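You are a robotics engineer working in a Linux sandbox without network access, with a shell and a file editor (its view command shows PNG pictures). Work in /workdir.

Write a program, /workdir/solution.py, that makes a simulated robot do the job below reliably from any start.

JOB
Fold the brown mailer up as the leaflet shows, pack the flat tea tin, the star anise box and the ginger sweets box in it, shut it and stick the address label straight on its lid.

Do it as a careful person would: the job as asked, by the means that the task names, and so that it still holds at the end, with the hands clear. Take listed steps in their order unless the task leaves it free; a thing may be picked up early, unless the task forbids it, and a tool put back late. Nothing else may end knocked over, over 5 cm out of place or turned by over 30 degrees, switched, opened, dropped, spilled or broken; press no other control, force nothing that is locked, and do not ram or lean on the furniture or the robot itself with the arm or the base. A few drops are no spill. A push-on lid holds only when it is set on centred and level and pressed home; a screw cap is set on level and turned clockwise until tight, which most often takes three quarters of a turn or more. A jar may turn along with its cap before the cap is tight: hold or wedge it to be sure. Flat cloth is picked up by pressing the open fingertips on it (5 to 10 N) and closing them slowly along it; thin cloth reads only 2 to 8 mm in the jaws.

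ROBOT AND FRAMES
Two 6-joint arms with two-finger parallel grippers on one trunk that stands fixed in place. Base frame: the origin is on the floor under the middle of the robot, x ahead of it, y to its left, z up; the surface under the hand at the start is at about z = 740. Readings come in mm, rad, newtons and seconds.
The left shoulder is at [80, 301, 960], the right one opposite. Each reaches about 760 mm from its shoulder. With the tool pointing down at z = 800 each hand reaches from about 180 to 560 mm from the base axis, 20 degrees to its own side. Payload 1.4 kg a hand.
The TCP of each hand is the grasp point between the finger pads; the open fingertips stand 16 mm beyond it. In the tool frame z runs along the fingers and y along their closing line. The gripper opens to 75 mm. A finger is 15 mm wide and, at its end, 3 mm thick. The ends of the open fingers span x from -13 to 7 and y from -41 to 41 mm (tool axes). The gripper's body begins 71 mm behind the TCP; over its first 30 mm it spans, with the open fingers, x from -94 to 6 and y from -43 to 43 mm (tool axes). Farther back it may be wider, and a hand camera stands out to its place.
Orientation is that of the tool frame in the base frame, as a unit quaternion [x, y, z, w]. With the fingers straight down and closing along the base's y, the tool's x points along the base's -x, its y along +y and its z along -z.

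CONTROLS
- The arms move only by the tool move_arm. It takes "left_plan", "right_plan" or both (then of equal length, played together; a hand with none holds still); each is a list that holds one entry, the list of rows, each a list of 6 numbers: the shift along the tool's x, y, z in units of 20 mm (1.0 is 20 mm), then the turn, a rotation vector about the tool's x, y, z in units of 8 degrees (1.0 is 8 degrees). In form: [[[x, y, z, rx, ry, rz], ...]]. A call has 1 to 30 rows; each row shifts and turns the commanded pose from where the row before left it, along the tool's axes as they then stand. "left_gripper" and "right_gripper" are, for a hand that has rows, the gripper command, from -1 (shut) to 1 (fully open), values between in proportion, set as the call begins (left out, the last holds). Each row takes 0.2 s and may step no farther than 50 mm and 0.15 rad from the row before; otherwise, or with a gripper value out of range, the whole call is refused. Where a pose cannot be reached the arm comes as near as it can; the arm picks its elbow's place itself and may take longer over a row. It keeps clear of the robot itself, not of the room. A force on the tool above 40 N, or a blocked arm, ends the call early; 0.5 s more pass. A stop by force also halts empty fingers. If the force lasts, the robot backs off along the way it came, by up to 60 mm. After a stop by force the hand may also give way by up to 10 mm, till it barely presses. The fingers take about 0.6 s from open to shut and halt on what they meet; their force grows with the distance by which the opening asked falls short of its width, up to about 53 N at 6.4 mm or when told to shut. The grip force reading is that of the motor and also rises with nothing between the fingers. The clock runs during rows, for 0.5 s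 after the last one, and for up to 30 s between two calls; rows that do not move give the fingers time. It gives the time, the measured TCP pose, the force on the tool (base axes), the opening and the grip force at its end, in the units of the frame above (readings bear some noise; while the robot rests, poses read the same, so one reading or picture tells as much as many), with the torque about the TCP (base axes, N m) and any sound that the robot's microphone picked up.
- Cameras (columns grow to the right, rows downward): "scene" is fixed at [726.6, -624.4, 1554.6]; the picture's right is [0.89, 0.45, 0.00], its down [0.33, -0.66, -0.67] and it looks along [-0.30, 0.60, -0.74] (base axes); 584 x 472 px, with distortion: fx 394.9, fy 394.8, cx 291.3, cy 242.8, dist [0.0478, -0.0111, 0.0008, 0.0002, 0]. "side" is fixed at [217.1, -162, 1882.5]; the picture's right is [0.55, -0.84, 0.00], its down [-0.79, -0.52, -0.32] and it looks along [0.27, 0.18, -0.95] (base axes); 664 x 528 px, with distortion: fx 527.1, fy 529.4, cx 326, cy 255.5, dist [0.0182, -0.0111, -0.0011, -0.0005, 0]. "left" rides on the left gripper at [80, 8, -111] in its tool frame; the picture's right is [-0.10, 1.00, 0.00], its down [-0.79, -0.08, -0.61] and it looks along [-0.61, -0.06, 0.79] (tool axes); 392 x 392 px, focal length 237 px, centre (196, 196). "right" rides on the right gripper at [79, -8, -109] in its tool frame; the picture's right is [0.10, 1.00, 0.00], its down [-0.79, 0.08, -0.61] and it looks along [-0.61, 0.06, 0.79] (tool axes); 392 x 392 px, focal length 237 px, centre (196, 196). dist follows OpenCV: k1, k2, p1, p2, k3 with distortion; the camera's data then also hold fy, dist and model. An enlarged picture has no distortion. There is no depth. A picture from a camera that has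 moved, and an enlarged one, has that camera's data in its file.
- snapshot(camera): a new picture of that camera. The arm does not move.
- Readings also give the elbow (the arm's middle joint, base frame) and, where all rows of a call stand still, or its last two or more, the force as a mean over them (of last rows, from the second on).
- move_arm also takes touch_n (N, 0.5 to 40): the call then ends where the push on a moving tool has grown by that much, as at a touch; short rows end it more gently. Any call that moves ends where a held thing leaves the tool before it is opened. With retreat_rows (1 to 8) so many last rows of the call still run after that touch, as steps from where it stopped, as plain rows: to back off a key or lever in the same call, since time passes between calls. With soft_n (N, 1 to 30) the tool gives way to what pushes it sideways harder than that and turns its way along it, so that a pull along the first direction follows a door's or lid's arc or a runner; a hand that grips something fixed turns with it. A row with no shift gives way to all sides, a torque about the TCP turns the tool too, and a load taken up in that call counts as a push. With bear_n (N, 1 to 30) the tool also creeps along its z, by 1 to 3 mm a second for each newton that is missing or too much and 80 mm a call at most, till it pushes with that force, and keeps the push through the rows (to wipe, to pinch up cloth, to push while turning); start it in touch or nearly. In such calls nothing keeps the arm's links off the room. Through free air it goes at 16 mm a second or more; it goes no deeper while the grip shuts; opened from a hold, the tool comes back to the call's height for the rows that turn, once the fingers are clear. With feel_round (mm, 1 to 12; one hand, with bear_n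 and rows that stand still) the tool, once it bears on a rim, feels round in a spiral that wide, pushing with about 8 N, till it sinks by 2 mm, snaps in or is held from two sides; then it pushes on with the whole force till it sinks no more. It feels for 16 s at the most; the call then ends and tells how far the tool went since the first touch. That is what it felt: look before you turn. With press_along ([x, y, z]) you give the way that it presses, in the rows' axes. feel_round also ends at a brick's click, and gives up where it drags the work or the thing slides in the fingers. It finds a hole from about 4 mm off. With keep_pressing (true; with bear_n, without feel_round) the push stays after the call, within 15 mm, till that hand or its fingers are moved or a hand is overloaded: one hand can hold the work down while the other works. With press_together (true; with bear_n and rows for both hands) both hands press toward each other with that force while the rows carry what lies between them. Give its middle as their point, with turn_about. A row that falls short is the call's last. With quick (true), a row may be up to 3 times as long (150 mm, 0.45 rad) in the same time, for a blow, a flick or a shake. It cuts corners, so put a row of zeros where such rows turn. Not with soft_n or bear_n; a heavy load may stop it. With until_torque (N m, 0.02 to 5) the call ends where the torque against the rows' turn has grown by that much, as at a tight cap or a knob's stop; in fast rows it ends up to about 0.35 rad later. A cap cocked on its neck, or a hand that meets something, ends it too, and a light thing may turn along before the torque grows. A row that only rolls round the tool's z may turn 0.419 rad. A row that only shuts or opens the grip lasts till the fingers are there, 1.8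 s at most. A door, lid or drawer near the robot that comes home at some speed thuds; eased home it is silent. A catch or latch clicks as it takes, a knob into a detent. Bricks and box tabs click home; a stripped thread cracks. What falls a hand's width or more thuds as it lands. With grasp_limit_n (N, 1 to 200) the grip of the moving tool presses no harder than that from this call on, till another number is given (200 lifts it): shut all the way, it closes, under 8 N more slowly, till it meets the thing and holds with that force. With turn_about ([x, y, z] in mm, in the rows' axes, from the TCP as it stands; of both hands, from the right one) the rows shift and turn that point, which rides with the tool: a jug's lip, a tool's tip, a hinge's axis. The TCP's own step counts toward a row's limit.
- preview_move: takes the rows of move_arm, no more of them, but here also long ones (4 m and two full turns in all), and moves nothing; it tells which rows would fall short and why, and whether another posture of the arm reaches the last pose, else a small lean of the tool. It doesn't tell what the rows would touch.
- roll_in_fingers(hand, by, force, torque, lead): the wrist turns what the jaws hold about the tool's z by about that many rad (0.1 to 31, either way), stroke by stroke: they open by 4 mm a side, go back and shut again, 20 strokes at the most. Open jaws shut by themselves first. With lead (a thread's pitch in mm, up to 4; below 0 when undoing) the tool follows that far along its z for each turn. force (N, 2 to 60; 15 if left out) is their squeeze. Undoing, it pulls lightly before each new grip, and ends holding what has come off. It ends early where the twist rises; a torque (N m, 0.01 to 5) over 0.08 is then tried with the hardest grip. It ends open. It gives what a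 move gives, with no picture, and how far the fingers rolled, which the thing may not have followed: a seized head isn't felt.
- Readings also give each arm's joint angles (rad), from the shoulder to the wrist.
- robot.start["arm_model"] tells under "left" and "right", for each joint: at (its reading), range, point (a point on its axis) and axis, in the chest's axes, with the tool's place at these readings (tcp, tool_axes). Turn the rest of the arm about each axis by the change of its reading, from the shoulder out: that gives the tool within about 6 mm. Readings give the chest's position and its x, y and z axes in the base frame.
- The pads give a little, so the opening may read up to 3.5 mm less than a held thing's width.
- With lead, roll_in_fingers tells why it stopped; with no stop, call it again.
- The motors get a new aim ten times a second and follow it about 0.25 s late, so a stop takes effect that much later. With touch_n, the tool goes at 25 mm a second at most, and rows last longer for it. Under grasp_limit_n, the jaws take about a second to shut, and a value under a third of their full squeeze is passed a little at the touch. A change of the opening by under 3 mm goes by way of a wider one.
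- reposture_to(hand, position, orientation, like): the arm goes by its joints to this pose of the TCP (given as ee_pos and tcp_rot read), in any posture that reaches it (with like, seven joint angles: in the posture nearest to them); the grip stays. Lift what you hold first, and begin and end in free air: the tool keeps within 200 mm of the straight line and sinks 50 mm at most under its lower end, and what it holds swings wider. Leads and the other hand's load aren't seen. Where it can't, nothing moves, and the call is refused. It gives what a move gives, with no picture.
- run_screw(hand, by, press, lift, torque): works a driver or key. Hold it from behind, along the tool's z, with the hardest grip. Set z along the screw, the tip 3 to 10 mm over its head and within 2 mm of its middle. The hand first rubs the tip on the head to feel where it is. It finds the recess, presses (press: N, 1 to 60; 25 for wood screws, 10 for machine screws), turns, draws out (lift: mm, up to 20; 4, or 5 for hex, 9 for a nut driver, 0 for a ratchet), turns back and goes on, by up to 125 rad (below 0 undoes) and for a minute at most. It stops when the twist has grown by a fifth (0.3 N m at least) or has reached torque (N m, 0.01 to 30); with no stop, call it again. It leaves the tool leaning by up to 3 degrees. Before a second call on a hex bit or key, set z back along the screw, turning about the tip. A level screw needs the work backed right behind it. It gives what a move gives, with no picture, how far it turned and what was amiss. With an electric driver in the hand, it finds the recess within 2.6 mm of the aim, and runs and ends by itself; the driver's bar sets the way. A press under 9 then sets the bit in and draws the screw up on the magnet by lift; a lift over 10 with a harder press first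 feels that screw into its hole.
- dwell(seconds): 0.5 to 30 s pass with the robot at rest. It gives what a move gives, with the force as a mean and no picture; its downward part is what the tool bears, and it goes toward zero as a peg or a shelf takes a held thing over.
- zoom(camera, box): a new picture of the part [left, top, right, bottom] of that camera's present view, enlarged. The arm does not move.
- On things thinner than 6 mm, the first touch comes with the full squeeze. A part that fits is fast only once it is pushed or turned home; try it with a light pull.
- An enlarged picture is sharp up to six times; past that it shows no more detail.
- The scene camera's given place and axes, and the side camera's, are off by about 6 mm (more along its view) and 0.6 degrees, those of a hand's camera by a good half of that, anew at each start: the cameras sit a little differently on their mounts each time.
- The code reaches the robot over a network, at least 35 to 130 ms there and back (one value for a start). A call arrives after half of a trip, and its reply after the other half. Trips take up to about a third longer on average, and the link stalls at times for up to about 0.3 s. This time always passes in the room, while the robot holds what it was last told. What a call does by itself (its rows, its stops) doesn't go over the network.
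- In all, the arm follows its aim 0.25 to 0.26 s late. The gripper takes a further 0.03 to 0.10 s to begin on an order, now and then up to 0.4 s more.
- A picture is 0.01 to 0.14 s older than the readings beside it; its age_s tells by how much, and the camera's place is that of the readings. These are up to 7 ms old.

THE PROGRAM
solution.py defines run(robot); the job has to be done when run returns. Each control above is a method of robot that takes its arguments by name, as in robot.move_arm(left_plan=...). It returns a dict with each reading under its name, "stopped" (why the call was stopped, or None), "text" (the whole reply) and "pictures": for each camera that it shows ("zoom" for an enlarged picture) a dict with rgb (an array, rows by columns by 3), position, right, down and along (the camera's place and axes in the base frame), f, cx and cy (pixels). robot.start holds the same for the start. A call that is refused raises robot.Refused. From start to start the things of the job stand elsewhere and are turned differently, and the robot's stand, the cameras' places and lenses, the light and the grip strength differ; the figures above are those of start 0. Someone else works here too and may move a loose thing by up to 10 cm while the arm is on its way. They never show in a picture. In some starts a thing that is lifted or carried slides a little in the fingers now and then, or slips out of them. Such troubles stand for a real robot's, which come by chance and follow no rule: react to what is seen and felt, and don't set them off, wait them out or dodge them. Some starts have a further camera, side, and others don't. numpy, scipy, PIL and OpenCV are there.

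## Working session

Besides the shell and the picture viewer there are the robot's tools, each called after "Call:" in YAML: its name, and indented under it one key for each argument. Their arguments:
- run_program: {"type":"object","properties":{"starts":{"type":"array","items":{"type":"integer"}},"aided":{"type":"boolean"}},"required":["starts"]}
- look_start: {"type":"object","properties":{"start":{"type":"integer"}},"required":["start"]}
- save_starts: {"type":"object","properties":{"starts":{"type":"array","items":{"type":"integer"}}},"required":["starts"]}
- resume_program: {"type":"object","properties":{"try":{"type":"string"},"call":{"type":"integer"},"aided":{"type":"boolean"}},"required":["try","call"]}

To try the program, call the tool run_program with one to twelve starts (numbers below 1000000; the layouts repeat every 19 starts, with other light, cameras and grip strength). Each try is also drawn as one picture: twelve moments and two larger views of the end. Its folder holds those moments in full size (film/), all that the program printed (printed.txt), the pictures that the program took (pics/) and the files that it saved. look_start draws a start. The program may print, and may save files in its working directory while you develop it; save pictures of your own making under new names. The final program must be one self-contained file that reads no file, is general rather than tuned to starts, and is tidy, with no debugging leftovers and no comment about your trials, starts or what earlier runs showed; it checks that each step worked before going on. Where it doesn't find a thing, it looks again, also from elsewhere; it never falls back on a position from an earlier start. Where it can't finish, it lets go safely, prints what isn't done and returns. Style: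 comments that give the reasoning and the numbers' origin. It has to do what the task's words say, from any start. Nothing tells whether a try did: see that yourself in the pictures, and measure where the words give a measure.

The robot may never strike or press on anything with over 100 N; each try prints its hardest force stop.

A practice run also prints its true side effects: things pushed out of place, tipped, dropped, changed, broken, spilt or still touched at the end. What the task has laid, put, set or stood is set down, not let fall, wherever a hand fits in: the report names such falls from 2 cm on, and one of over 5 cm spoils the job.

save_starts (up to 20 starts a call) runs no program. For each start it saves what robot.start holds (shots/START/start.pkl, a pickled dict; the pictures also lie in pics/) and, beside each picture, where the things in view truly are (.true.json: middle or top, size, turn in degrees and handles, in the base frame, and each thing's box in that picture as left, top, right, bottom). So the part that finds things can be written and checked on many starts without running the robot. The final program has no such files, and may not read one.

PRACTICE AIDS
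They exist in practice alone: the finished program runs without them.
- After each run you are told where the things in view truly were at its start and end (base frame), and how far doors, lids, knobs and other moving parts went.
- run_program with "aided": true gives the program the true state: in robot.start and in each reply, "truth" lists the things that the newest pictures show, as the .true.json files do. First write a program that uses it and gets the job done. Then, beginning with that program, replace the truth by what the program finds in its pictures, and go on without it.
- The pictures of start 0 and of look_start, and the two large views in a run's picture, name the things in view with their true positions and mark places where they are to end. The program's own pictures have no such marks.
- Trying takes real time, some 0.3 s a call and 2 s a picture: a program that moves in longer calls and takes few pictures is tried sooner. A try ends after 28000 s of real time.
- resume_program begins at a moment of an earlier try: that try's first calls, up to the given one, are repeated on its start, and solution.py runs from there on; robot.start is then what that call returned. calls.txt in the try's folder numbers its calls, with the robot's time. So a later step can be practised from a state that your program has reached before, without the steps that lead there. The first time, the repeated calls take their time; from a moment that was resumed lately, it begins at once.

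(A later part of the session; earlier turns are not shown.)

```bash
cd /workdir && cat src/47_track.py src/50_rig.py
```

```text
# ---------------------------------------------------------------- following the mailer in pictures

RIM_POINTS, RIM_NORMALS, RIM_PANELS = panel_rims(7.0)
FLAT_PANELS = list(panel_prisms(np.eye(4), {}).values())
# Colours are judged so many pixels to either side of an edge.
BESIDE = 4


def panel_frames(place, angles):
    return place @ np.array(list(folded(angles).values()))


def laid(spot, angles, lying):
    """The mailer's place if this panel lies on the table as it would with the flat blank at spot (x, y, yaw)."""
    return level_pose(spot[0], spot[1], TABLE_Z, spot[2]) @ inverse(folded(angles)[lying])


class Edges:
    """The points on the mailer's edges that a view should show. Some are on its outline, the others have card behind them."""

    def __init__(self, view, frames):
        self.view, self.panels, eye = view, RIM_PANELS, view.camera[:3, 3]
        back = np.linalg.inv(frames)
        eyes = back[:, :3] @ (*eye, 1) - CARD / 2 * Z
        self.local = np.c_[RIM_POINTS[:, :2], CARD * (eyes[RIM_PANELS, 2] > 0), np.ones(len(RIM_POINTS))]
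        points, axes = self.points(frames), frames[RIM_PANELS, :3, :3]
        outward = np.einsum("ijk,ik->ij", axes, RIM_NORMALS)
        across = np.cross(np.cross(axes[..., 2], outward), points - eye)
        across *= np.sign(np.sum(across * outward, 1, keepdims=True)) / np.linalg.norm(across, axis=1, keepdims=True)
        beside = across * BESIDE / view.K[0, 0] * ((points - eye) @ view.camera[:3, 2:3])
        probes = np.stack([points - beside, points + beside, points])
        hits, heights = [], []
        for panel, B, e in zip(FLAT_PANELS, back, eyes):
            rays = apply(B, probes) - CARD / 2 * Z - e
            far = -e[2] / (rays[:2, :, 2:] + 1e-9)
            hits.append((far[..., 0] > 0) & (((e[:2] + far * rays[:2, :, :2]) @ panel.normals.T - panel.offsets).max(2) < 1))
            heights.append((rays[2, :, 2] + e[2]) * np.sign(e[2]))
        (inner, outer), heights = np.swapaxes(hits, 0, 1), np.array(heights)
        flush = (heights < 5) & (abs(frames[:, :3, 2] @ axes[..., 2].T) > 0.85)
        pixels = view.project(points)
        keep = inner.any(0) & ~((inner | outer) & (heights < -3) | outer & flush).any(0) & np.isfinite(view.tones_at(pixels[None])[0, 0])
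        self.local, self.panels, self.pixels, self.normals = self.local[keep], RIM_PANELS[keep], pixels[keep], across[keep]
        self.outline = ~outer.any(0)[keep]
        along = view.project((points + 7 * np.cross(axes[..., 2], outward))[keep]) - self.pixels
        length = np.linalg.norm(along, axis=1) + 1e-9
        self.across = np.c_[along[:, 1], -along[:, 0]] / length[:, None]
        self.across *= np.sign(np.sum(self.across * (view.project(probes[1, keep]) - self.pixels), 1, keepdims=True))
        self.weights = np.minimum(length / 4, 1) * np.where(self.outline, 1, 0.6)

    def points(self, frames):
        return np.einsum("ijk,ik->ij", frames[self.panels, :3], self.local)

    def find(self, reach):
        """For each point how many pixels off the likeliest edge lies, and how clear and near it is (0 to 1).

        Also gives the sum of the evidence for this state of the mailer.
        """
        if not len(self.pixels):
            return np.zeros(0), np.zeros(0), 0.0
        pad = 2 * BESIDE
        offsets = np.arange(-2 * reach - pad, 2 * reach + pad + 1) * 0.5
        lines = self.pixels[:, None] + self.across[:, None] * offsets[:, None]
        light, warmth, tint = np.mean([self.view.tones_at(lines + s * self.across[:, None, ::-1] * (1, -1)) for s in (-2, 0, 2)], 0)
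        inner, outer = warmth[:, :-2 * pad], warmth[:, 2 * pad:]

        def rise(signal):
            return signal[:, pad + 2:2 - pad] - signal[:, pad - 2:-2 - pad]

        # Toward the table the brown falls off; toward the pale wall the light grows.
        step = np.where(outer < 0.1, -rise(np.exp(light + warmth / 2) - 0.8 * np.exp(light - warmth / 2)) / 100, rise(light))
        step = np.nan_to_num(np.where(self.outline[:, None], step, abs(rise(light))))
        peaks = step >= ndimage.maximum_filter1d(step, 5, axis=1, mode="constant", cval=9)
        on_card = ramp(inner, 0.25, 0.4) * ramp(abs(tint[:, :-2 * pad] - 0.06), 0.2, 0.12)
        clear = np.where(self.outline[:, None], ramp(inner - outer, 0.12, 0.3) * ramp(step, 0.01, 0.04), ramp(step, 0.03, 0.14) * (outer > 0.25))
        clear = np.nan_to_num(clear * on_card) * peaks * np.exp(-2 * (offsets[pad:-pad] / reach) ** 2)
        best = np.argmax(clear * abs(step) ** 0.3, 1)
        a, b, c = (step[np.arange(len(best)), np.clip(best + k, 0, 4 * reach)] for k in (-1, 0, 1))
        shown = np.isfinite(inner + outer)[:, 2 * reach]
        evidence = clear.max(1) - shown * np.where(self.outline, 0.35, 0.25) - (inner[:, 2 * reach] < 0)
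        return offsets[best + pad] + 0.25 * (c - a) / np.maximum(2 * b - a - c, 1e-6) * (clear.max(1) > 0), clear.max(1), self.weights @ evidence


class Outline(Look):
    """The look of the mailer at these crease angles, for views that see it near this spot."""

    def __init__(self, spot, angles, lying):
        self.frames, self.rims = panel_frames(laid(spot, angles, lying), angles), {}
        self.back = inverse(laid(spot, {}, "floor"))
        super().__init__(*BLANK_EDGE, 0, card_edge, 14)

    def rim(self, view):
        if view not in self.rims:
            edges = Edges(view, self.frames)
            points, normals = apply(self.back, edges.points(self.frames)), edges.normals @ self.back[:3, :3].T
            self.rims[view] = (points[edges.outline], normals[edges.outline]) if edges.outline.sum() > 15 else (Z[None], 0 * Z[None])
        return self.rims[view]


def evidence(views, spot, angles, lying, reach=4):
    frames = panel_frames(laid(spot, angles, lying), angles)
    return sum(Edges(view, frames).find(reach)[2] for view in views)


def polish(views, spot, angles, lying, reaches):
    """Fit the mailer's spot and all its angles to the edges nearby. Returns them, and the share of its outline that was found."""
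    names = list(angles)
    first = np.r_[spot, list(angles.values()), np.zeros(2 * len(views))]
    # How far each may stray; the last are shifts of whole pictures, for what their cameras' poses are off.
    spread = np.r_[20, 20, 10, [1 if "rim" in name else 4 for name in names], 2 * len(views) * [0.4]]

    def frames_at(x):
        bent = dict(zip(names, x[3:]))
        return panel_frames(laid(x[:3], bent, lying), bent)

    x = first
    for reach in reaches:
        seen = [Edges(view, frames_at(x)) for view in views]
        found = [edges.find(reach) for edges in seen]

        def misfit(x):
            frames, offs = frames_at(x), [(x - first) / spread]
            for edges, (shifts, clear, _), slip in zip(seen, found, x[3 + len(names):].reshape(-1, 2)):
                off = np.sum((edges.view.project(edges.points(frames)) + slip - edges.pixels) * edges.across, 1) - shifts
                # Far-off edges pull less and less (Cauchy's loss).
                offs.append(np.sign(off) * np.sqrt(0.5 * edges.weights ** 2 * clear * np.log1p((4 * off / reach) ** 2)) * max(reach / 4, 1))
            return np.concatenate(offs)

        x = least_squares(misfit, x, x_scale=spread, max_nfev=5).x
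    shown = sum(edges.weights @ edges.outline for edges in seen)
    share = sum(edges.weights @ (edges.outline * clear) for edges, (_, clear, _) in zip(seen, found)) / (shown + 20)
    return x[:3], dict(zip(names, x[3:])), share


def track(views, spot, angles, lying, unsure, wide):
    """The mailer's spot and angles from a guess at them. The angles named as unsure may be far off; if wide, the spot too."""
    angles, outline = dict(angles), Outline(spot, angles, lying)
    if wide:
        spot = spot_of(outline.seek(views, spot[:2] - 170, spot[:2] + 170, (spot[2] - 50, spot[2] + 50))[0])
    spot = spot_of(Outline(spot, angles, lying).refine(views, *spot)[0])
    # An upright back wall stays wherever a touch leaves it, within some 20 degrees.
    for name in ["back"] * (angles["back"] > 30 and "back" not in unsure) + list(unsure) * min(len(unsure), 2):
        guess = unsure.get(name, angles[name])
        tried = np.arange(-15 if name in unsure else guess - 22, guess + 25, 1.5 if name in ("back", lying) else 3)
        scores = [evidence(views, spot, {**angles, name: a}, lying) + 3 * np.exp(-((a - guess) / 14) ** 2) for a in tried]
        angles[name] = tried[np.argmax(scores)]
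        note("scan", name, tried, scores)
    return polish(views, spot, angles, lying, (10, 6, 4, 3))


# ---------------------------------------------------------------- moving

class Trouble(Exception):
    """A step did not come off."""


SIDES = ("left", "right")
OTHER = {"left": "right", "right": "left"}
SIGN = {"left": -1, "right": 1}


def hand(tip, pointing, edge, opening=0.0, finger=0):
    """The tool pose with the fingertips (or finger +1 or -1 alone) at tip, and the fingers' straight edge toward edge."""
    z = unit(pointing)
    x = unit(edge - z * np.dot(edge, z))
    axes = np.c_[x, np.cross(z, x), z]
    return pose(np.asarray(tip, float) - axes @ (TIP + finger * opening / 2 * Y), axes)


class Rig:
    """Both arms, moved in true poses."""

    def __init__(self, robot):
        self.robot = robot
        self.arms = {side: Arm(side, robot.start) for side in SIDES}
        self.random = np.random.default_rng(0)
        self.heard = ""
        self.holding, self.farthest, self.locked, self.carrying = {}, {}, set(), False
        # What is known of the room: the mailer's place and crease angles, and the poses of the other things.
        self.place, self.angles, self.things = None, {}, {}

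    def obstacles(self, side, place=None, angles=None, alone=False):
        found, other = dict(FURNITURE), self.arms[OTHER[side]]
        if not alone:
            found["arm"] = Balls(*arm_balls(other.side, other.pose, other.opening))
        found.update({name: obstacle(name, T) for name, T in self.things.items()})
        if self.place is not None:
            found.update(panel_prisms(self.place if place is None else place, angles or self.angles))
        return found

    def call(self, control, **arguments):
        reply = getattr(self.robot, control)(**arguments)
        for arm in self.arms.values():
            arm.take(reply)
        self.heard += reply["text"]
        return reply

    def move(self, paths, step=20.0, swing=7.0, openings=None, **options):
        """Take each hand in paths through its true poses, all in step. Tells whether they ran to the end."""
        paths = {side: [self.arms[side].goal] + list(path) for side, path in paths.items()}
        aims = {side: [] for side in paths}
        for k in range(1, max(map(len, paths.values()))):
            legs = {side: (path[min(k, len(path)) - 1], path[min(k, len(path) - 1)]) for side, path in paths.items()}
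            n = int(np.ceil(max(max(np.divide(gap(*leg), (step, swing))) for leg in legs.values()) + 1e-6))
            for side, leg in legs.items():
                aims[side] += [self.arms[side].read_of(blend(*leg, (i + 1) / n)) for i in range(n)]
        for first in range(0, len(aims[side]), 30):
            arguments = dict(options)
            for side in paths:
                poses = [self.arms[side].aim] + aims[side][first:first + 30]
                steps = [inverse(A) @ B for A, B in zip(poses, poses[1:])]
                arguments[side + "_plan"] = [[np.r_[D[:3, 3] / 20, np.degrees(rotvec(D)) / 8].tolist() for D in steps]]
                if side in (openings or {}):
                    arguments[side + "_gripper"] = float(np.clip(openings[side] / 37.5 - 1, -1, 1))
            reply = self.call("move_arm", **arguments)
            cut_short = bool(reply["stopped"]) or "out of reach" in reply["text"]
            for side in paths:
                self.arms[side].aim = self.arms[side].read if cut_short else aims[side][first:first + 30][-1]
                self.arms[side].astray |= "out of reach" in reply["text"]
            if reply["stopped"] and len(paths) == 1:
                # A stop also makes the other hand's measured pose its commanded one, so its hold has to be renewed.
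                other = self.arms[OTHER[side]]
                goal, other.aim = other.goal, other.read
                if other.side in self.holding and f"({other.side} hand)" not in reply["text"]:
                    self.go(other.side, goal)
            if cut_short:
                return False
        return True

    def go(self, side, *poses, opening=None, **options):
        return self.move({side: poses}, openings=None if opening is None else {side: opening}, **options)

    def set_opening(self, side, opening, **options):
        self.go(side, self.arms[side].goal, opening=opening, **options)

    def route(self, side, start, end, opening, margin=12.0):
        """Tool poses that lead from start to end clear of all obstacles; None if none is found.

        It tries the straight way in joint angles, then grows a tree from either end (RRT-connect).
        """
        arm, obstacles = self.arms[side], self.obstacles(side)
        base = arm.base(arm.terms)

        def tool(q):
            return base @ linkage(side, q)[0]

        ends = [joints_for(side, inverse(base) @ T)[0] for T in (start, end)]
        low = np.minimum.reduce([JOINT_LOW + 0.07 + [0, 0, 0.45, 0, 0, 0], *ends])
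        high = np.maximum.reduce([JOINT_HIGH - 0.07, *ends])
        # About how far the hand goes for one rad of each joint.
        lever = np.array([400, 400, 350, 230, 170, 90])
        # An end may lie nearer to things than the margin; the way has to draw clear from there.
        at_ends = np.minimum(clearance(arm, tool(np.array(ends)), opening, obstacles), margin) - 0.5

        def free(a, b):
            q = np.linspace(a, b, int(np.linalg.norm((b - a) * lever) / 8) + 2)
            needed = (at_ends + 0.12 * np.linalg.norm((q[:, None] - ends) * lever, axis=2)).min(1)
            return (clearance(arm, tool(q), opening, obstacles) >= np.minimum(needed, margin)).all()

        way = ends if free(*ends) else None
        trees = [([q], [None]) for q in ends]
        for k in range(2500):
            if way:
                break
            middle = ends[0] + self.random.uniform() * (ends[1] - ends[0])
            sample = np.clip(middle + self.random.normal(0, [.25, .3, .35, .45, .45, .5]) - [0, .2, 0, 0, 0, 0], low, high)
            nodes, parents = trees[k % 2]
            near = int(np.argmin(np.linalg.norm((np.array(nodes) - sample) * lever, axis=1)))
            stride = self.random.uniform(20, 140) / np.linalg.norm((sample - nodes[near]) * lever)
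            q = nodes[near] + (sample - nodes[near]) * min(1.0, stride)
            if not free(nodes[near], q):
                continue
            nodes.append(q)
            parents.append(near)
            far = int(np.argmin(np.linalg.norm((np.array(trees[1 - k % 2][0]) - q) * lever, axis=1)))
            if free(q, trees[1 - k % 2][0][far]):
                halves = []
                for (nodes, parents), i in zip(trees, (far, -1) if k % 2 else (-1, far)):
                    halves.append([])
                    while i is not None:
                        halves[-1].append(nodes[i])
                        i = parents[i]
                way = halves[0][::-1] + halves[1]
        if not way:
            return None

        def spaced(way):
            return [way[0]] + [q for a, b in zip(way, way[1:])
                               for q in np.linspace(a, b, int(np.linalg.norm((b - a) * lever) / 32) + 2)[1:]]

        for _ in range(2 * (len(way) > 2)):
            dense, way = spaced(way)[::-1], [way[-1]]
            while len(dense) > 1:
                reach = next((i for i in range(len(dense) - 1, 1, -1) if free(dense[0], dense[i])), 1)
                way.append(dense[reach])
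                dense = dense[reach:]
        return [tool(q) for q in spaced(way)[1:]]

    def travel(self, side, end, opening=None, margin=12.0):
        arm = self.arms[side]
        if arm.joints(end)[1] < 0:
            raise Trouble(f"the {side} hand can't reach {end[:3, 3].round()}")
        for _ in range(3):
            way = self.route(side, arm.goal, end, max(arm.opening, opening or 0), margin)
            if way is None:
                margin /= 2
            elif self.go(side, *way, opening=opening, step=42.0, swing=8.2):
                break
        else:
            raise Trouble(f"the {side} hand found no way to {end[:3, 3].round()}")
        if arm.astray or gap(arm.read, arm.aim)[0] > 6:
            note("resync", side)
            self.call("reposture_to", hand=side, position=arm.aim[:3, 3].tolist(),
                      orientation=Rotation.from_matrix(arm.aim[:3, :3]).as_quat().tolist())
            arm.astray = False

    def let_go(self, side):
        """Undo a hold, which is noted as the opening that frees it and the shifts that lead away from it."""
        if side in self.holding:
            T, (opening, shifts) = self.arms[side].pose, self.holding.pop(side)
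            if opening:
                self.go(side, T, opening=opening, grasp_limit_n=200)
            self.go(side, *pose(shifts) @ T, step=14)

    def bent(self, **angles):
        """A state of the mailer: its place and its crease angles."""
        return self.place, {**self.angles, **angles}

    def checked(self, side, costs, what):
        note("plan", side, what, np.round(costs, 1))
        if max(costs) > 30:
            raise Trouble(f"the {side} hand has no room to {what}")

    def best(self, side, ways, opening, what, touching=(), extra=0.0, states=None):
        """Of several ways (runs of poses, one for each state), the one with the most room."""
        ways = np.array(ways)
        states, openings = states or ways.shape[1] * [self.bent()], np.broadcast_to(opening, ways.shape[1])
        costs = np.array([strain(self.arms[side], ways[:, k], openings[k], self.obstacles(side, *state), touching)
                          for k, state in enumerate(states)])
        best = np.argmin(costs.max(0) + costs.mean(0) + extra)
        note("path", ways[best], side, states, costs[:, best], openings[np.argmax(costs[:, best])])
        self.checked(side, costs[:, best], what)
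        return list(ways[best])
```

```bash
cd /workdir && cat src/55_sight.py src/60_hands.py
```

```text
# ---------------------------------------------------------------- looking round

# Where the mailer is folded, its front toward the robot: both wrists have the most room there.
WORK_PLACE = level_pose(412, 105, TABLE_Z, -81)
# Where a free hand keeps its camera: near the body and high up, out of the other hand's way.
PERCH = {"left": np.array([215.0, 370.0, 1040.0]), "right": np.array([215.0, -170.0, 1040.0])}
# The part of the table that is searched for each thing, and the turns that it may have.
HAUNTS = {"blank": ((260, -300), (640, 420)), "feeder": ((220, -560), (680, -80), (-180, 0)),
          "leaflet": ((500, -620), (860, -60), (-135, -45)), **{name: ((200, -60), (830, 700)) for name in GOODS}}
TABLE_GRID = np.array([(x, y, TABLE_Z) for x in range(150, 1100, 10) for y in range(-800, 1000, 10)])
CARD_RGB = np.array([160.0, 128.0, 90.0])


class Scout(Rig):
    def __init__(self, robot):
        super().__init__(robot)
        # For each fixed camera a first view, whose pose is put right later; for each camera the gains that undo its cast.
        self.fixed = {name: View(picture) for name, picture in robot.start.get("pictures", {}).items() if name in ("scene", "side")}
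        self.gains = {}
        self.table_seen = np.zeros(len(TABLE_GRID), bool)

    def masked(self, view):
        for side, arm in self.arms.items():
            view.hide(*arm_balls(side, arm.pose, arm.opening))
        return view

    def hand_view(self, side):
        view = View(self.robot.snapshot(camera=side)["pictures"][side], self.gains.get(side, 1.0))
        view.camera = self.arms[side].camera()
        return self.masked(view)

    def fixed_view(self, name, middle=None, radius=300.0):
        """A fixed camera's whole picture, or the part round a point enlarged."""
        first = self.fixed[name]
        size = first.size
        half = size if middle is None else first.K[0, 0] * radius / np.linalg.norm(middle - first.camera[:3, 3]) * size / size[0]
        if half[0] > 0.45 * size[0]:
            picture = self.robot.snapshot(camera=name)["pictures"][name]
        else:
            at = np.clip(first.project(middle), half + 1, size - half - 1)
            picture = self.robot.zoom(camera=name, box=np.r_[at - half, at + half].tolist())["pictures"]["zoom"]
        view = View(picture, self.gains.get(name, 1.0))
        view.camera = first.camera @ inverse(first.given) @ view.given
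        return self.masked(view)

    def aim_camera(self, side, target, spot=None):
        """Bring a hand's camera to about this spot, with the target just clear of the shut fingers in its picture."""
        arm, spot = self.arms[side], PERCH[side] if spot is None else spot
        shifts = np.array([(x, y, z) for x in (-40, 0, 40, 80) for y in (-90, -45, 0, 45, 90) for z in (-50, 0, 50)])
        poses = []
        for camera in spot + shifts:
            ahead = unit(target - camera)
            T = hand((0, 0, 0), ahead, -toward(heading(ahead))) @ turn(Y, 19)
            poses.append([pose(camera - (T @ arm.mount)[:3, 3]) @ T])
        T, = self.best(side, poses, 0, "look", extra=np.sum((shifts / 130) ** 2, 1))
        if not within(T, arm.goal, 15, 4) or arm.opening > 3:
            self.travel(side, T, opening=0)

    def watch(self, side, target, spot=None):
        self.aim_camera(side, target, spot)
        return self.hand_view(side)

    def park(self, *sides):
        for side in sides:
            self.let_go(side)
            self.aim_camera(side, apply(WORK_PLACE if self.place is None else self.place, (0, 35, 45)))

    def look(self, expected={}, lying="floor"):
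        """Bring the mailer's place and angles up to date. The last step should have left the expected angles."""
        guess = spot_of(self.place @ folded(self.angles)[lying])
        free = [side for side in SIDES if side not in self.holding]
        self.park(*free)
        views = [self.hand_view(side) for side in free]
        views += [self.fixed_view(name, apply(self.place, (0, 50, 60)), 290) for name in self.fixed if name in self.gains]
        for attempt in range(4):
            if attempt > 1:
                views += [self.watch(side, self.place[:3, 3], PERCH[side] + (0, 300 * attempt - 750, 60)) for side in free]
            spot, angles, share = track(views, guess, {**self.angles, **expected}, lying, expected, attempt > 0)
            note("tracked", views, spot, angles, share, lying, expected, guess)
            if share > 0.48:
                self.place, self.angles = laid(spot, angles, lying), angles
                return
        raise Trouble("the mailer is lost from sight")

    def balance(self, name, view):
        spots = apply(self.place, [(*spot, CARD) for spot in PRESS_SPOTS])
        pixels = view.project(spots)[None]
        on_card = view.tones_at(pixels)[1] > 0.3
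        if on_card.sum() > 20:
            self.gains[name] = self.gains.get(name, 1.0) * CARD_RGB / np.percentile(view.sample(pixels)[on_card], 70, axis=0)

    def find_blank(self):
        """Find the flat blank, and correct the fixed cameras by it. All later poses are reckoned from this place."""
        for attempt in range(3):
            views = [self.fixed_view(name) for name in self.fixed]
            views += [self.hand_view(side) for side in SIDES if attempt == 2]
            self.place, shares = LOOKS["blank"].seek(views, *HAUNTS["blank"])
            note("blank", shares * 100)
            if shares.max() > 0.25:
                break
            self.place = None
            for side, s in SIGN.items():
                self.aim_camera(side, WORK_PLACE[:3, 3], PERCH[side] - (1 - attempt) * s * 200 * Y)
        else:
            raise Trouble("the flat mailer is not to be seen")
        self.angles = dict.fromkeys(list(PANELS)[1:], 0.0)
        for name, first in self.fixed.items():
            view = self.fixed_view(name, apply(self.place, 80 * Y))
            fit = camera_from_blank(view, inverse(self.blank_in(view)) @ view.camera, (10, 5, 3, 2))
            if fit:
                view.camera = self.place @ fit[0]
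                first.camera = view.camera @ inverse(view.given) @ first.given
                self.balance(name, view)
                note("fixed", name, np.array(gap(first.camera, first.given)))

    def blank_in(self, view):
        """Where a camera that is some degrees off sees the blank."""
        spot, yaw = self.place[:2, 3], heading(self.place[:3, 0])
        return LOOKS["blank"].seek([view], spot - 88, spot + 88, (yaw - 14, yaw + 15))[0]

    def calibrate(self, side, low, high, count):
        """Learn the arm's errors from pictures of the flat blank, taken in postures that differ as much as may be."""
        arm, place, known = self.arms[side], self.place, len(self.arms[side].sightings)
        edge = apply(place, BLANK_EDGE[0][::4])
        poses = pose(self.random.uniform(low, high, (12000, 3)), self.random.choice(STANCES[STANCES[:, 2, 2] < -0.3], 12000))

        def shows_blank(T):
            # The lower half of the picture is filled by the gripper.
            local = apply(inverse(T @ arm.mount), edge)
            slopes = local[:, :2] / np.maximum(local[:, 2:], 1)
            slopes = slopes[(abs(slopes - (0, -0.38)) < (0.76, 0.39)).all(1)]
            return len(slopes) >= 33 and np.linalg.eigvalsh(np.cov(slopes.T))[0] >= 0.175 ** 2

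        poses = np.array([T for T in poses[joints_for(side, poses)[1] > 8] if shows_blank(T)]).reshape(-1, 4, 4)[:800]
        stations = poses[clearance(arm, poses, 75, self.obstacles(side)) > 28][:200]
        if len(stations) < count:
            raise Trouble(f"the {side} hand can't get a view of the blank")
        postures = joints_for(side, stations)[0] * [2.5, 1.5, 1, 1, 1.5, 1]
        chosen = [int(np.argmax(stations[:, 2, 3]))]
        while len(chosen) < count + 4:
            chosen.append(int(np.argmax(np.linalg.norm(postures[:, None] - postures[chosen], axis=2).min(1))))
        order, rest = chosen[:1], chosen[1:count]
        while rest:
            order.append(min(rest, key=lambda i: abs(postures[i] - postures[order[-1]]).max()))
            rest.remove(order[-1])
        for i in order + chosen[count:]:
            way = self.route(side, arm.goal, stations[i], 75, margin=25)
            if way is None or not self.go(side, *way, way[-1], opening=75, step=42.0, swing=8.2):
                continue
            view = self.hand_view(side)
            seen_at = self.blank_in(view) if len(arm.sightings) < 5 else place
            fit = camera_from_blank(view, inverse(seen_at) @ view.camera, (18, 12, 6, 3, 2))
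            if fit:
                view.camera = place @ fit[0]
                note("learn", side, gap(view.camera, arm.camera()), arm.learn(view.camera, fit[1]))
                if side not in self.gains:
                    self.balance(side, view)
            if len(arm.sightings) == known + count:
                return
        raise Trouble(f"the {side} hand's camera can't make out the blank")

    def survey(self, side, names):
        """Find these things on one hand's half of the table, from more and more places till all are seen."""
        s, missing = -SIGN[side], list(names)
        views = [self.fixed_view(name) for name in self.fixed if name in self.gains]
        for y, near, far in ((320, (370, 390), (620, 300)), (150, (340, 260), (600, 140)), (480, (360, 560), (600, 520))):
            views += [self.watch(side, np.array([x, s * aim, TABLE_Z]), np.array([190, s * y, 1080])) for x, aim in (near, far)]
            for name in list(missing):
                T, shares = LOOKS[name].seek(views, *HAUNTS[name])
                note("found", name, T, shares)
                if shares.max() > (0.17 if name == "leaflet" else 0.4):
                    self.things[name] = T
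                    missing.remove(name)
            for view in views[-2:]:
                light, warmth, _ = view.tones_at(view.project(TABLE_GRID).reshape(95, -1, 2))
                self.table_seen |= ndimage.binary_opening((warmth < -0.03) & (light > 4.2), np.ones((5, 5))).ravel()
            note("views", "survey", views)
            if not missing:
                return
        if missing != ["leaflet"]:
            raise Trouble("not to be seen: the " + ", the ".join(missing))

    def on_table(self, points):
        """The table top is convex, so it covers the hull of all that was seen of it."""
        return Prism(np.eye(4), TABLE_GRID[self.table_seen, :2], 0, 2000).distance(points) < 0


# ---------------------------------------------------------------- what the hands do to the card

def springs_back_to(angle):
    """Where a crease comes to rest after it was held at this angle for CREEP seconds; its first 12 degrees are elastic."""
    return 0.66 * (angle - 12)


CREEP = 8.0
OUTER, INNER = -1, 1


def touch_poses(frame, panel, spot, face, gap=0.0):
    """For each stance, the pose at which the shut fingers touch one face of a panel, their tips over spot.

    Where the fingers cross the panel's edge and touch with their side, the tips stand off the face; that costs.
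    """
    prism = Prism(np.eye(4), PANELS[panel][3], 0, CARD)
    skin = (FINGER_SKIN - TIP) @ np.swapaxes(frame[:3, :3].T @ STANCES, 1, 2)
    over = ((skin[..., :2] + spot) @ prism.normals.T - prism.offsets).max(2) < 0
    heights = np.where(over, -face * skin[..., 2], -9)
    stand_off, contact = heights.max(1), skin[np.arange(len(skin)), heights.argmax(1)]
    tips = apply(frame, (*spot, CARD / 2) + np.outer(face * (CARD / 2 + stand_off + gap), Z))
    sunk = np.maximum(TABLE_Z - tips[:, 2] - (STANCES[:, 2] @ (FINGER_SKIN - TIP).T).min(1), 0)
    cost = (stand_off / 16) ** 2 + np.sum((contact[:, :2] / 45) ** 2, 1) + (sunk / 2) ** 2
    return pose(tips + np.outer(sunk, Z) - STANCES @ TIP, STANCES), cost


def drawn_back(T, distance):
    """Along the middle of the fingers' taper, so that they stay within the room they took up."""
    return T @ pose(distance * unit((-0.36, 0, -1)))


def cheapest_way(costs):
    """One stance for each station, such that their costs and the turning between them are least."""
    total, came_from = costs[0], []
    for cost in costs[1:]:
        ways = total[NEIGHBOURS] + 0.12 * (APART > 0) + (APART / 40) ** 2
        came_from.append(NEIGHBOURS[np.arange(len(total)), ways.argmin(1)])
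        total = ways.min(1) + cost
    way = [int(total.argmin())]
    for links in came_from[::-1]:
        way.append(links[way[-1]])
    return way[::-1]


class Hands(Scout):
    def press_pose(self, side, panel, spots, states=(), lean=35.0):
        """Where to press a panel on the table, leaning away from the other hand and clear of the mailer in all states."""
        frame = self.place @ folded(self.angles)[panel]
        poses, cost = map(np.concatenate, zip(*[touch_poses(frame, panel, spot, INNER) for spot in spots]))
        wish = toward(-100 if side == "right" else 100, 90 - lean)
        cost += 6 * (1 - poses[:, :3, :3] @ unit((-0.36, 0, -1)) @ wish)
        worst = np.zeros(len(cost))
        for k, state in enumerate([(self.place, self.angles), *states[::-2]]):
            keep = np.argsort(cost + worst)[:500 if k > 1 else 2500]
            poses, cost = poses[keep], cost[keep]
            worst = np.maximum(worst[keep], strain(self.arms[side], poses, 0, self.obstacles(side, *state), (panel, "table")))
        best = np.argmin(cost + worst)
        self.checked(side, [(cost + worst)[best]], f"hold the {panel} down")
        return poses[best]

    def hold(self, side, panel, spots, states=(), force=15.0, lean=35.0):
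        self.let_go(side)
        self.press(side, self.press_pose(side, panel, spots, states, lean), force)

    def press(self, side, T, force):
        self.travel(side, self.clear_of(side, T), opening=0)
        self.go(side, pose(4 * Z) @ T, T, pressing(side, T, -force * Z), step=7, swing=3)
        self.holding[side] = 0, [0 * Z, 4 * Z, (self.clear_of(side, T) - T)[:3, 3]]

    def stroke(self, side, spots, states, face=OUTER, start=None):
        """A pose for each state (place, angles) at which the shut fingers touch the card at that state's spot."""
        stations = []
        for k, (spot, (place, angles)) in enumerate(zip(spots, states)):
            panel = panel_at(spot)
            poses, cost = touch_poses(place @ folded(angles)[panel], panel, spot, face, gap=0 if k else 3.0)
            cost[cost < 9] += strain(self.arms[side], poses[cost < 9], 0, self.obstacles(side, place, angles), (panel, "table"))
            cost[cost >= 9] *= 1.5
            stations.append((poses, cost))
        if start is not None:
            stations[0] = np.tile(start, (len(STANCES), 1, 1)), 30 * np.sum((STANCES - start[:3, :3]) ** 2, (1, 2))
        way = cheapest_way([cost for _, cost in stations])
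        path = [poses[i] for (poses, _), i in zip(stations, way)]
        note("path", path, side, states, [cost[i] for (_, cost), i in zip(stations, way)])
        self.checked(side, [cost[i] for (_, cost), i in zip(stations, way)], f"fold the {panel}")
        return path

    def approach(self, side, T):
        self.travel(side, self.clear_of(side, T), opening=0)
        self.go(side, T, step=8)

    def clear_of(self, side, T):
        return next((A for A in (drawn_back(T, d) for d in (25, 18, 12, 6)) if self.arms[side].joints(A)[1] > 2), T)

    def sweep(self, side, spots, states, push, back_to=0, face=OUTER, wait=CREEP, start=None):
        """Push the card through its states, wait, and ease it back to the state back_to.

        The last of the spots holds for all further states; push is the force needed at first and at the end.
        """
        spots = spots + spots[-1:] * len(states)
        path = self.stroke(side, spots, states, face, start)
        if start is None:
            self.approach(side, path[0])
        note("under", side)
        aims = [pressing(side, T, -face * force * (place @ folded(angles)[panel_at(spot)])[:3, 2])
                for T, spot, (place, angles), force in zip(path, spots, states, np.linspace(*push, len(path)))]
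        if not self.go(side, *aims[1:], step=10, swing=5):
            # Something is in the way: go back from where the hand was stopped.
            path, back_to, wait = path[:1 + np.argmin([gap(T, self.arms[side].pose)[0] for T in path])], 0, 0
        note("swept", side)
        if wait:
            self.call("dwell", seconds=wait)
        self.go(side, *path[back_to:][::-1], self.clear_of(side, path[back_to]), step=16)

    def pry_wing(self, side, s, overtravel):
        """Lift a wing off the table by the friction of one fingertip against its cut edge, till the crease takes a set."""
        def path(skew, dip, finger, press):
            pointing = toward(90 + s * 90 + skew, -dip)
            edge = finger * np.cross(pointing, Z)
            arc = [(8, 76), (-0.4, 70)] + [(a, 60.3 - press * (1 - a / 110)) for a in range(0, 46, 5)]
            return [self.place @ hand((s * (81.4 + r * np.cos(np.radians(a))), 197, 1 + r * np.sin(np.radians(a))),
                                      pointing, edge, 24, finger) for a, r in arc]

        obstacles = self.obstacles(side)
        choices = [(skew, dip, finger) for skew in range(-30, 31, 6) for dip in (30, 35, 40) for finger in (1, -1)]
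        costs = [strain(self.arms[side], np.array(path(*c, overtravel))[::2], 24, obstacles, obstacles).max()
                 + (c[0] / 22) ** 2 + ((c[1] - 33) / 9) ** 2 for c in choices]
        self.checked(side, [min(costs)], "lift a wing")
        note("pry", choices[int(np.argmin(costs))])
        way = path(*choices[int(np.argmin(costs))], overtravel)
        self.travel(side, way[0], opening=24)
        self.go(side, way[1], way[2], step=4)
        note("push", side)
        self.go(side, *way[3:], *6 * way[-1:], step=6)
        note("up", side)
        self.go(side, way[-1] @ pose(-35 * Z), step=12)
        axes = way[0][:3, :3]
        return [pose(apply(self.place, (s * x, 197, z)) - axes @ TIP, axes) for x, z in ((160, 15), (152, 2.2), (132, 2.2))]

    def drag(self, goal):
        """One stroke of sliding the flat blank to a place, under the fingertips of both hands."""
        ends, aims, places = {}, {}, [blend(self.place, goal, t) for t in np.linspace(0, 1, 11)]
        for side, s in SIGN.items():
            wish = apply(inverse(places[5]), (410, min(goal[1, 3], 110) - s * 125, TABLE_Z))[:2]
            spot = PRESS_SPOTS[np.argmin(np.linalg.norm(PRESS_SPOTS - wish, axis=1))]
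            tips = np.array([apply(place, (*spot, CARD + 1)) for place in places])
            # A fingertip that runs ahead of its wrist digs in and jams, so the wrist leads a little.
            ahead = unit(tips[-1] - tips[0] + 1e-3 * X)
            T = self.best(side, pose(tips[::5] - (STANCES @ TIP)[:, None], STANCES[:, None]), 0, "slide the blank", [*PANELS, "table"],
                          30 * STANCES @ unit(WRIST_TO_TCP + TIP) @ unit(Z + 0.1 * ahead), [(place, self.angles) for place in places[::5]])[0]
            self.press(side, T, 9)
            ends[side] = pose(tips[1:] - tips[0]) @ self.arms[side].pose
            aims[side] = [pressing(side, T, 3 * ahead - 9 * Z) for T in ends[side]]
        self.move(aims, step=12)
        # The soft wrists trail behind: make up for that, then take the side load off again.
        for _ in range(3):
            lags = {side: (apply(ends[side][-1], TIP) - apply(arm.pose, TIP)) * (1, 1, 0) for side, arm in self.arms.items()}
            note("lag", lags)
            if max(map(np.linalg.norm, lags.values())) > 3:
                self.move({side: [pose(lags[side]) @ arm.goal] for side, arm in self.arms.items()}, step=6)
        self.move({side: [pressing(side, arm.pose, -9 * Z)] for side, arm in self.arms.items()})
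        for side in SIDES:
            self.let_go(side)
        self.place = goal
        self.look()
```

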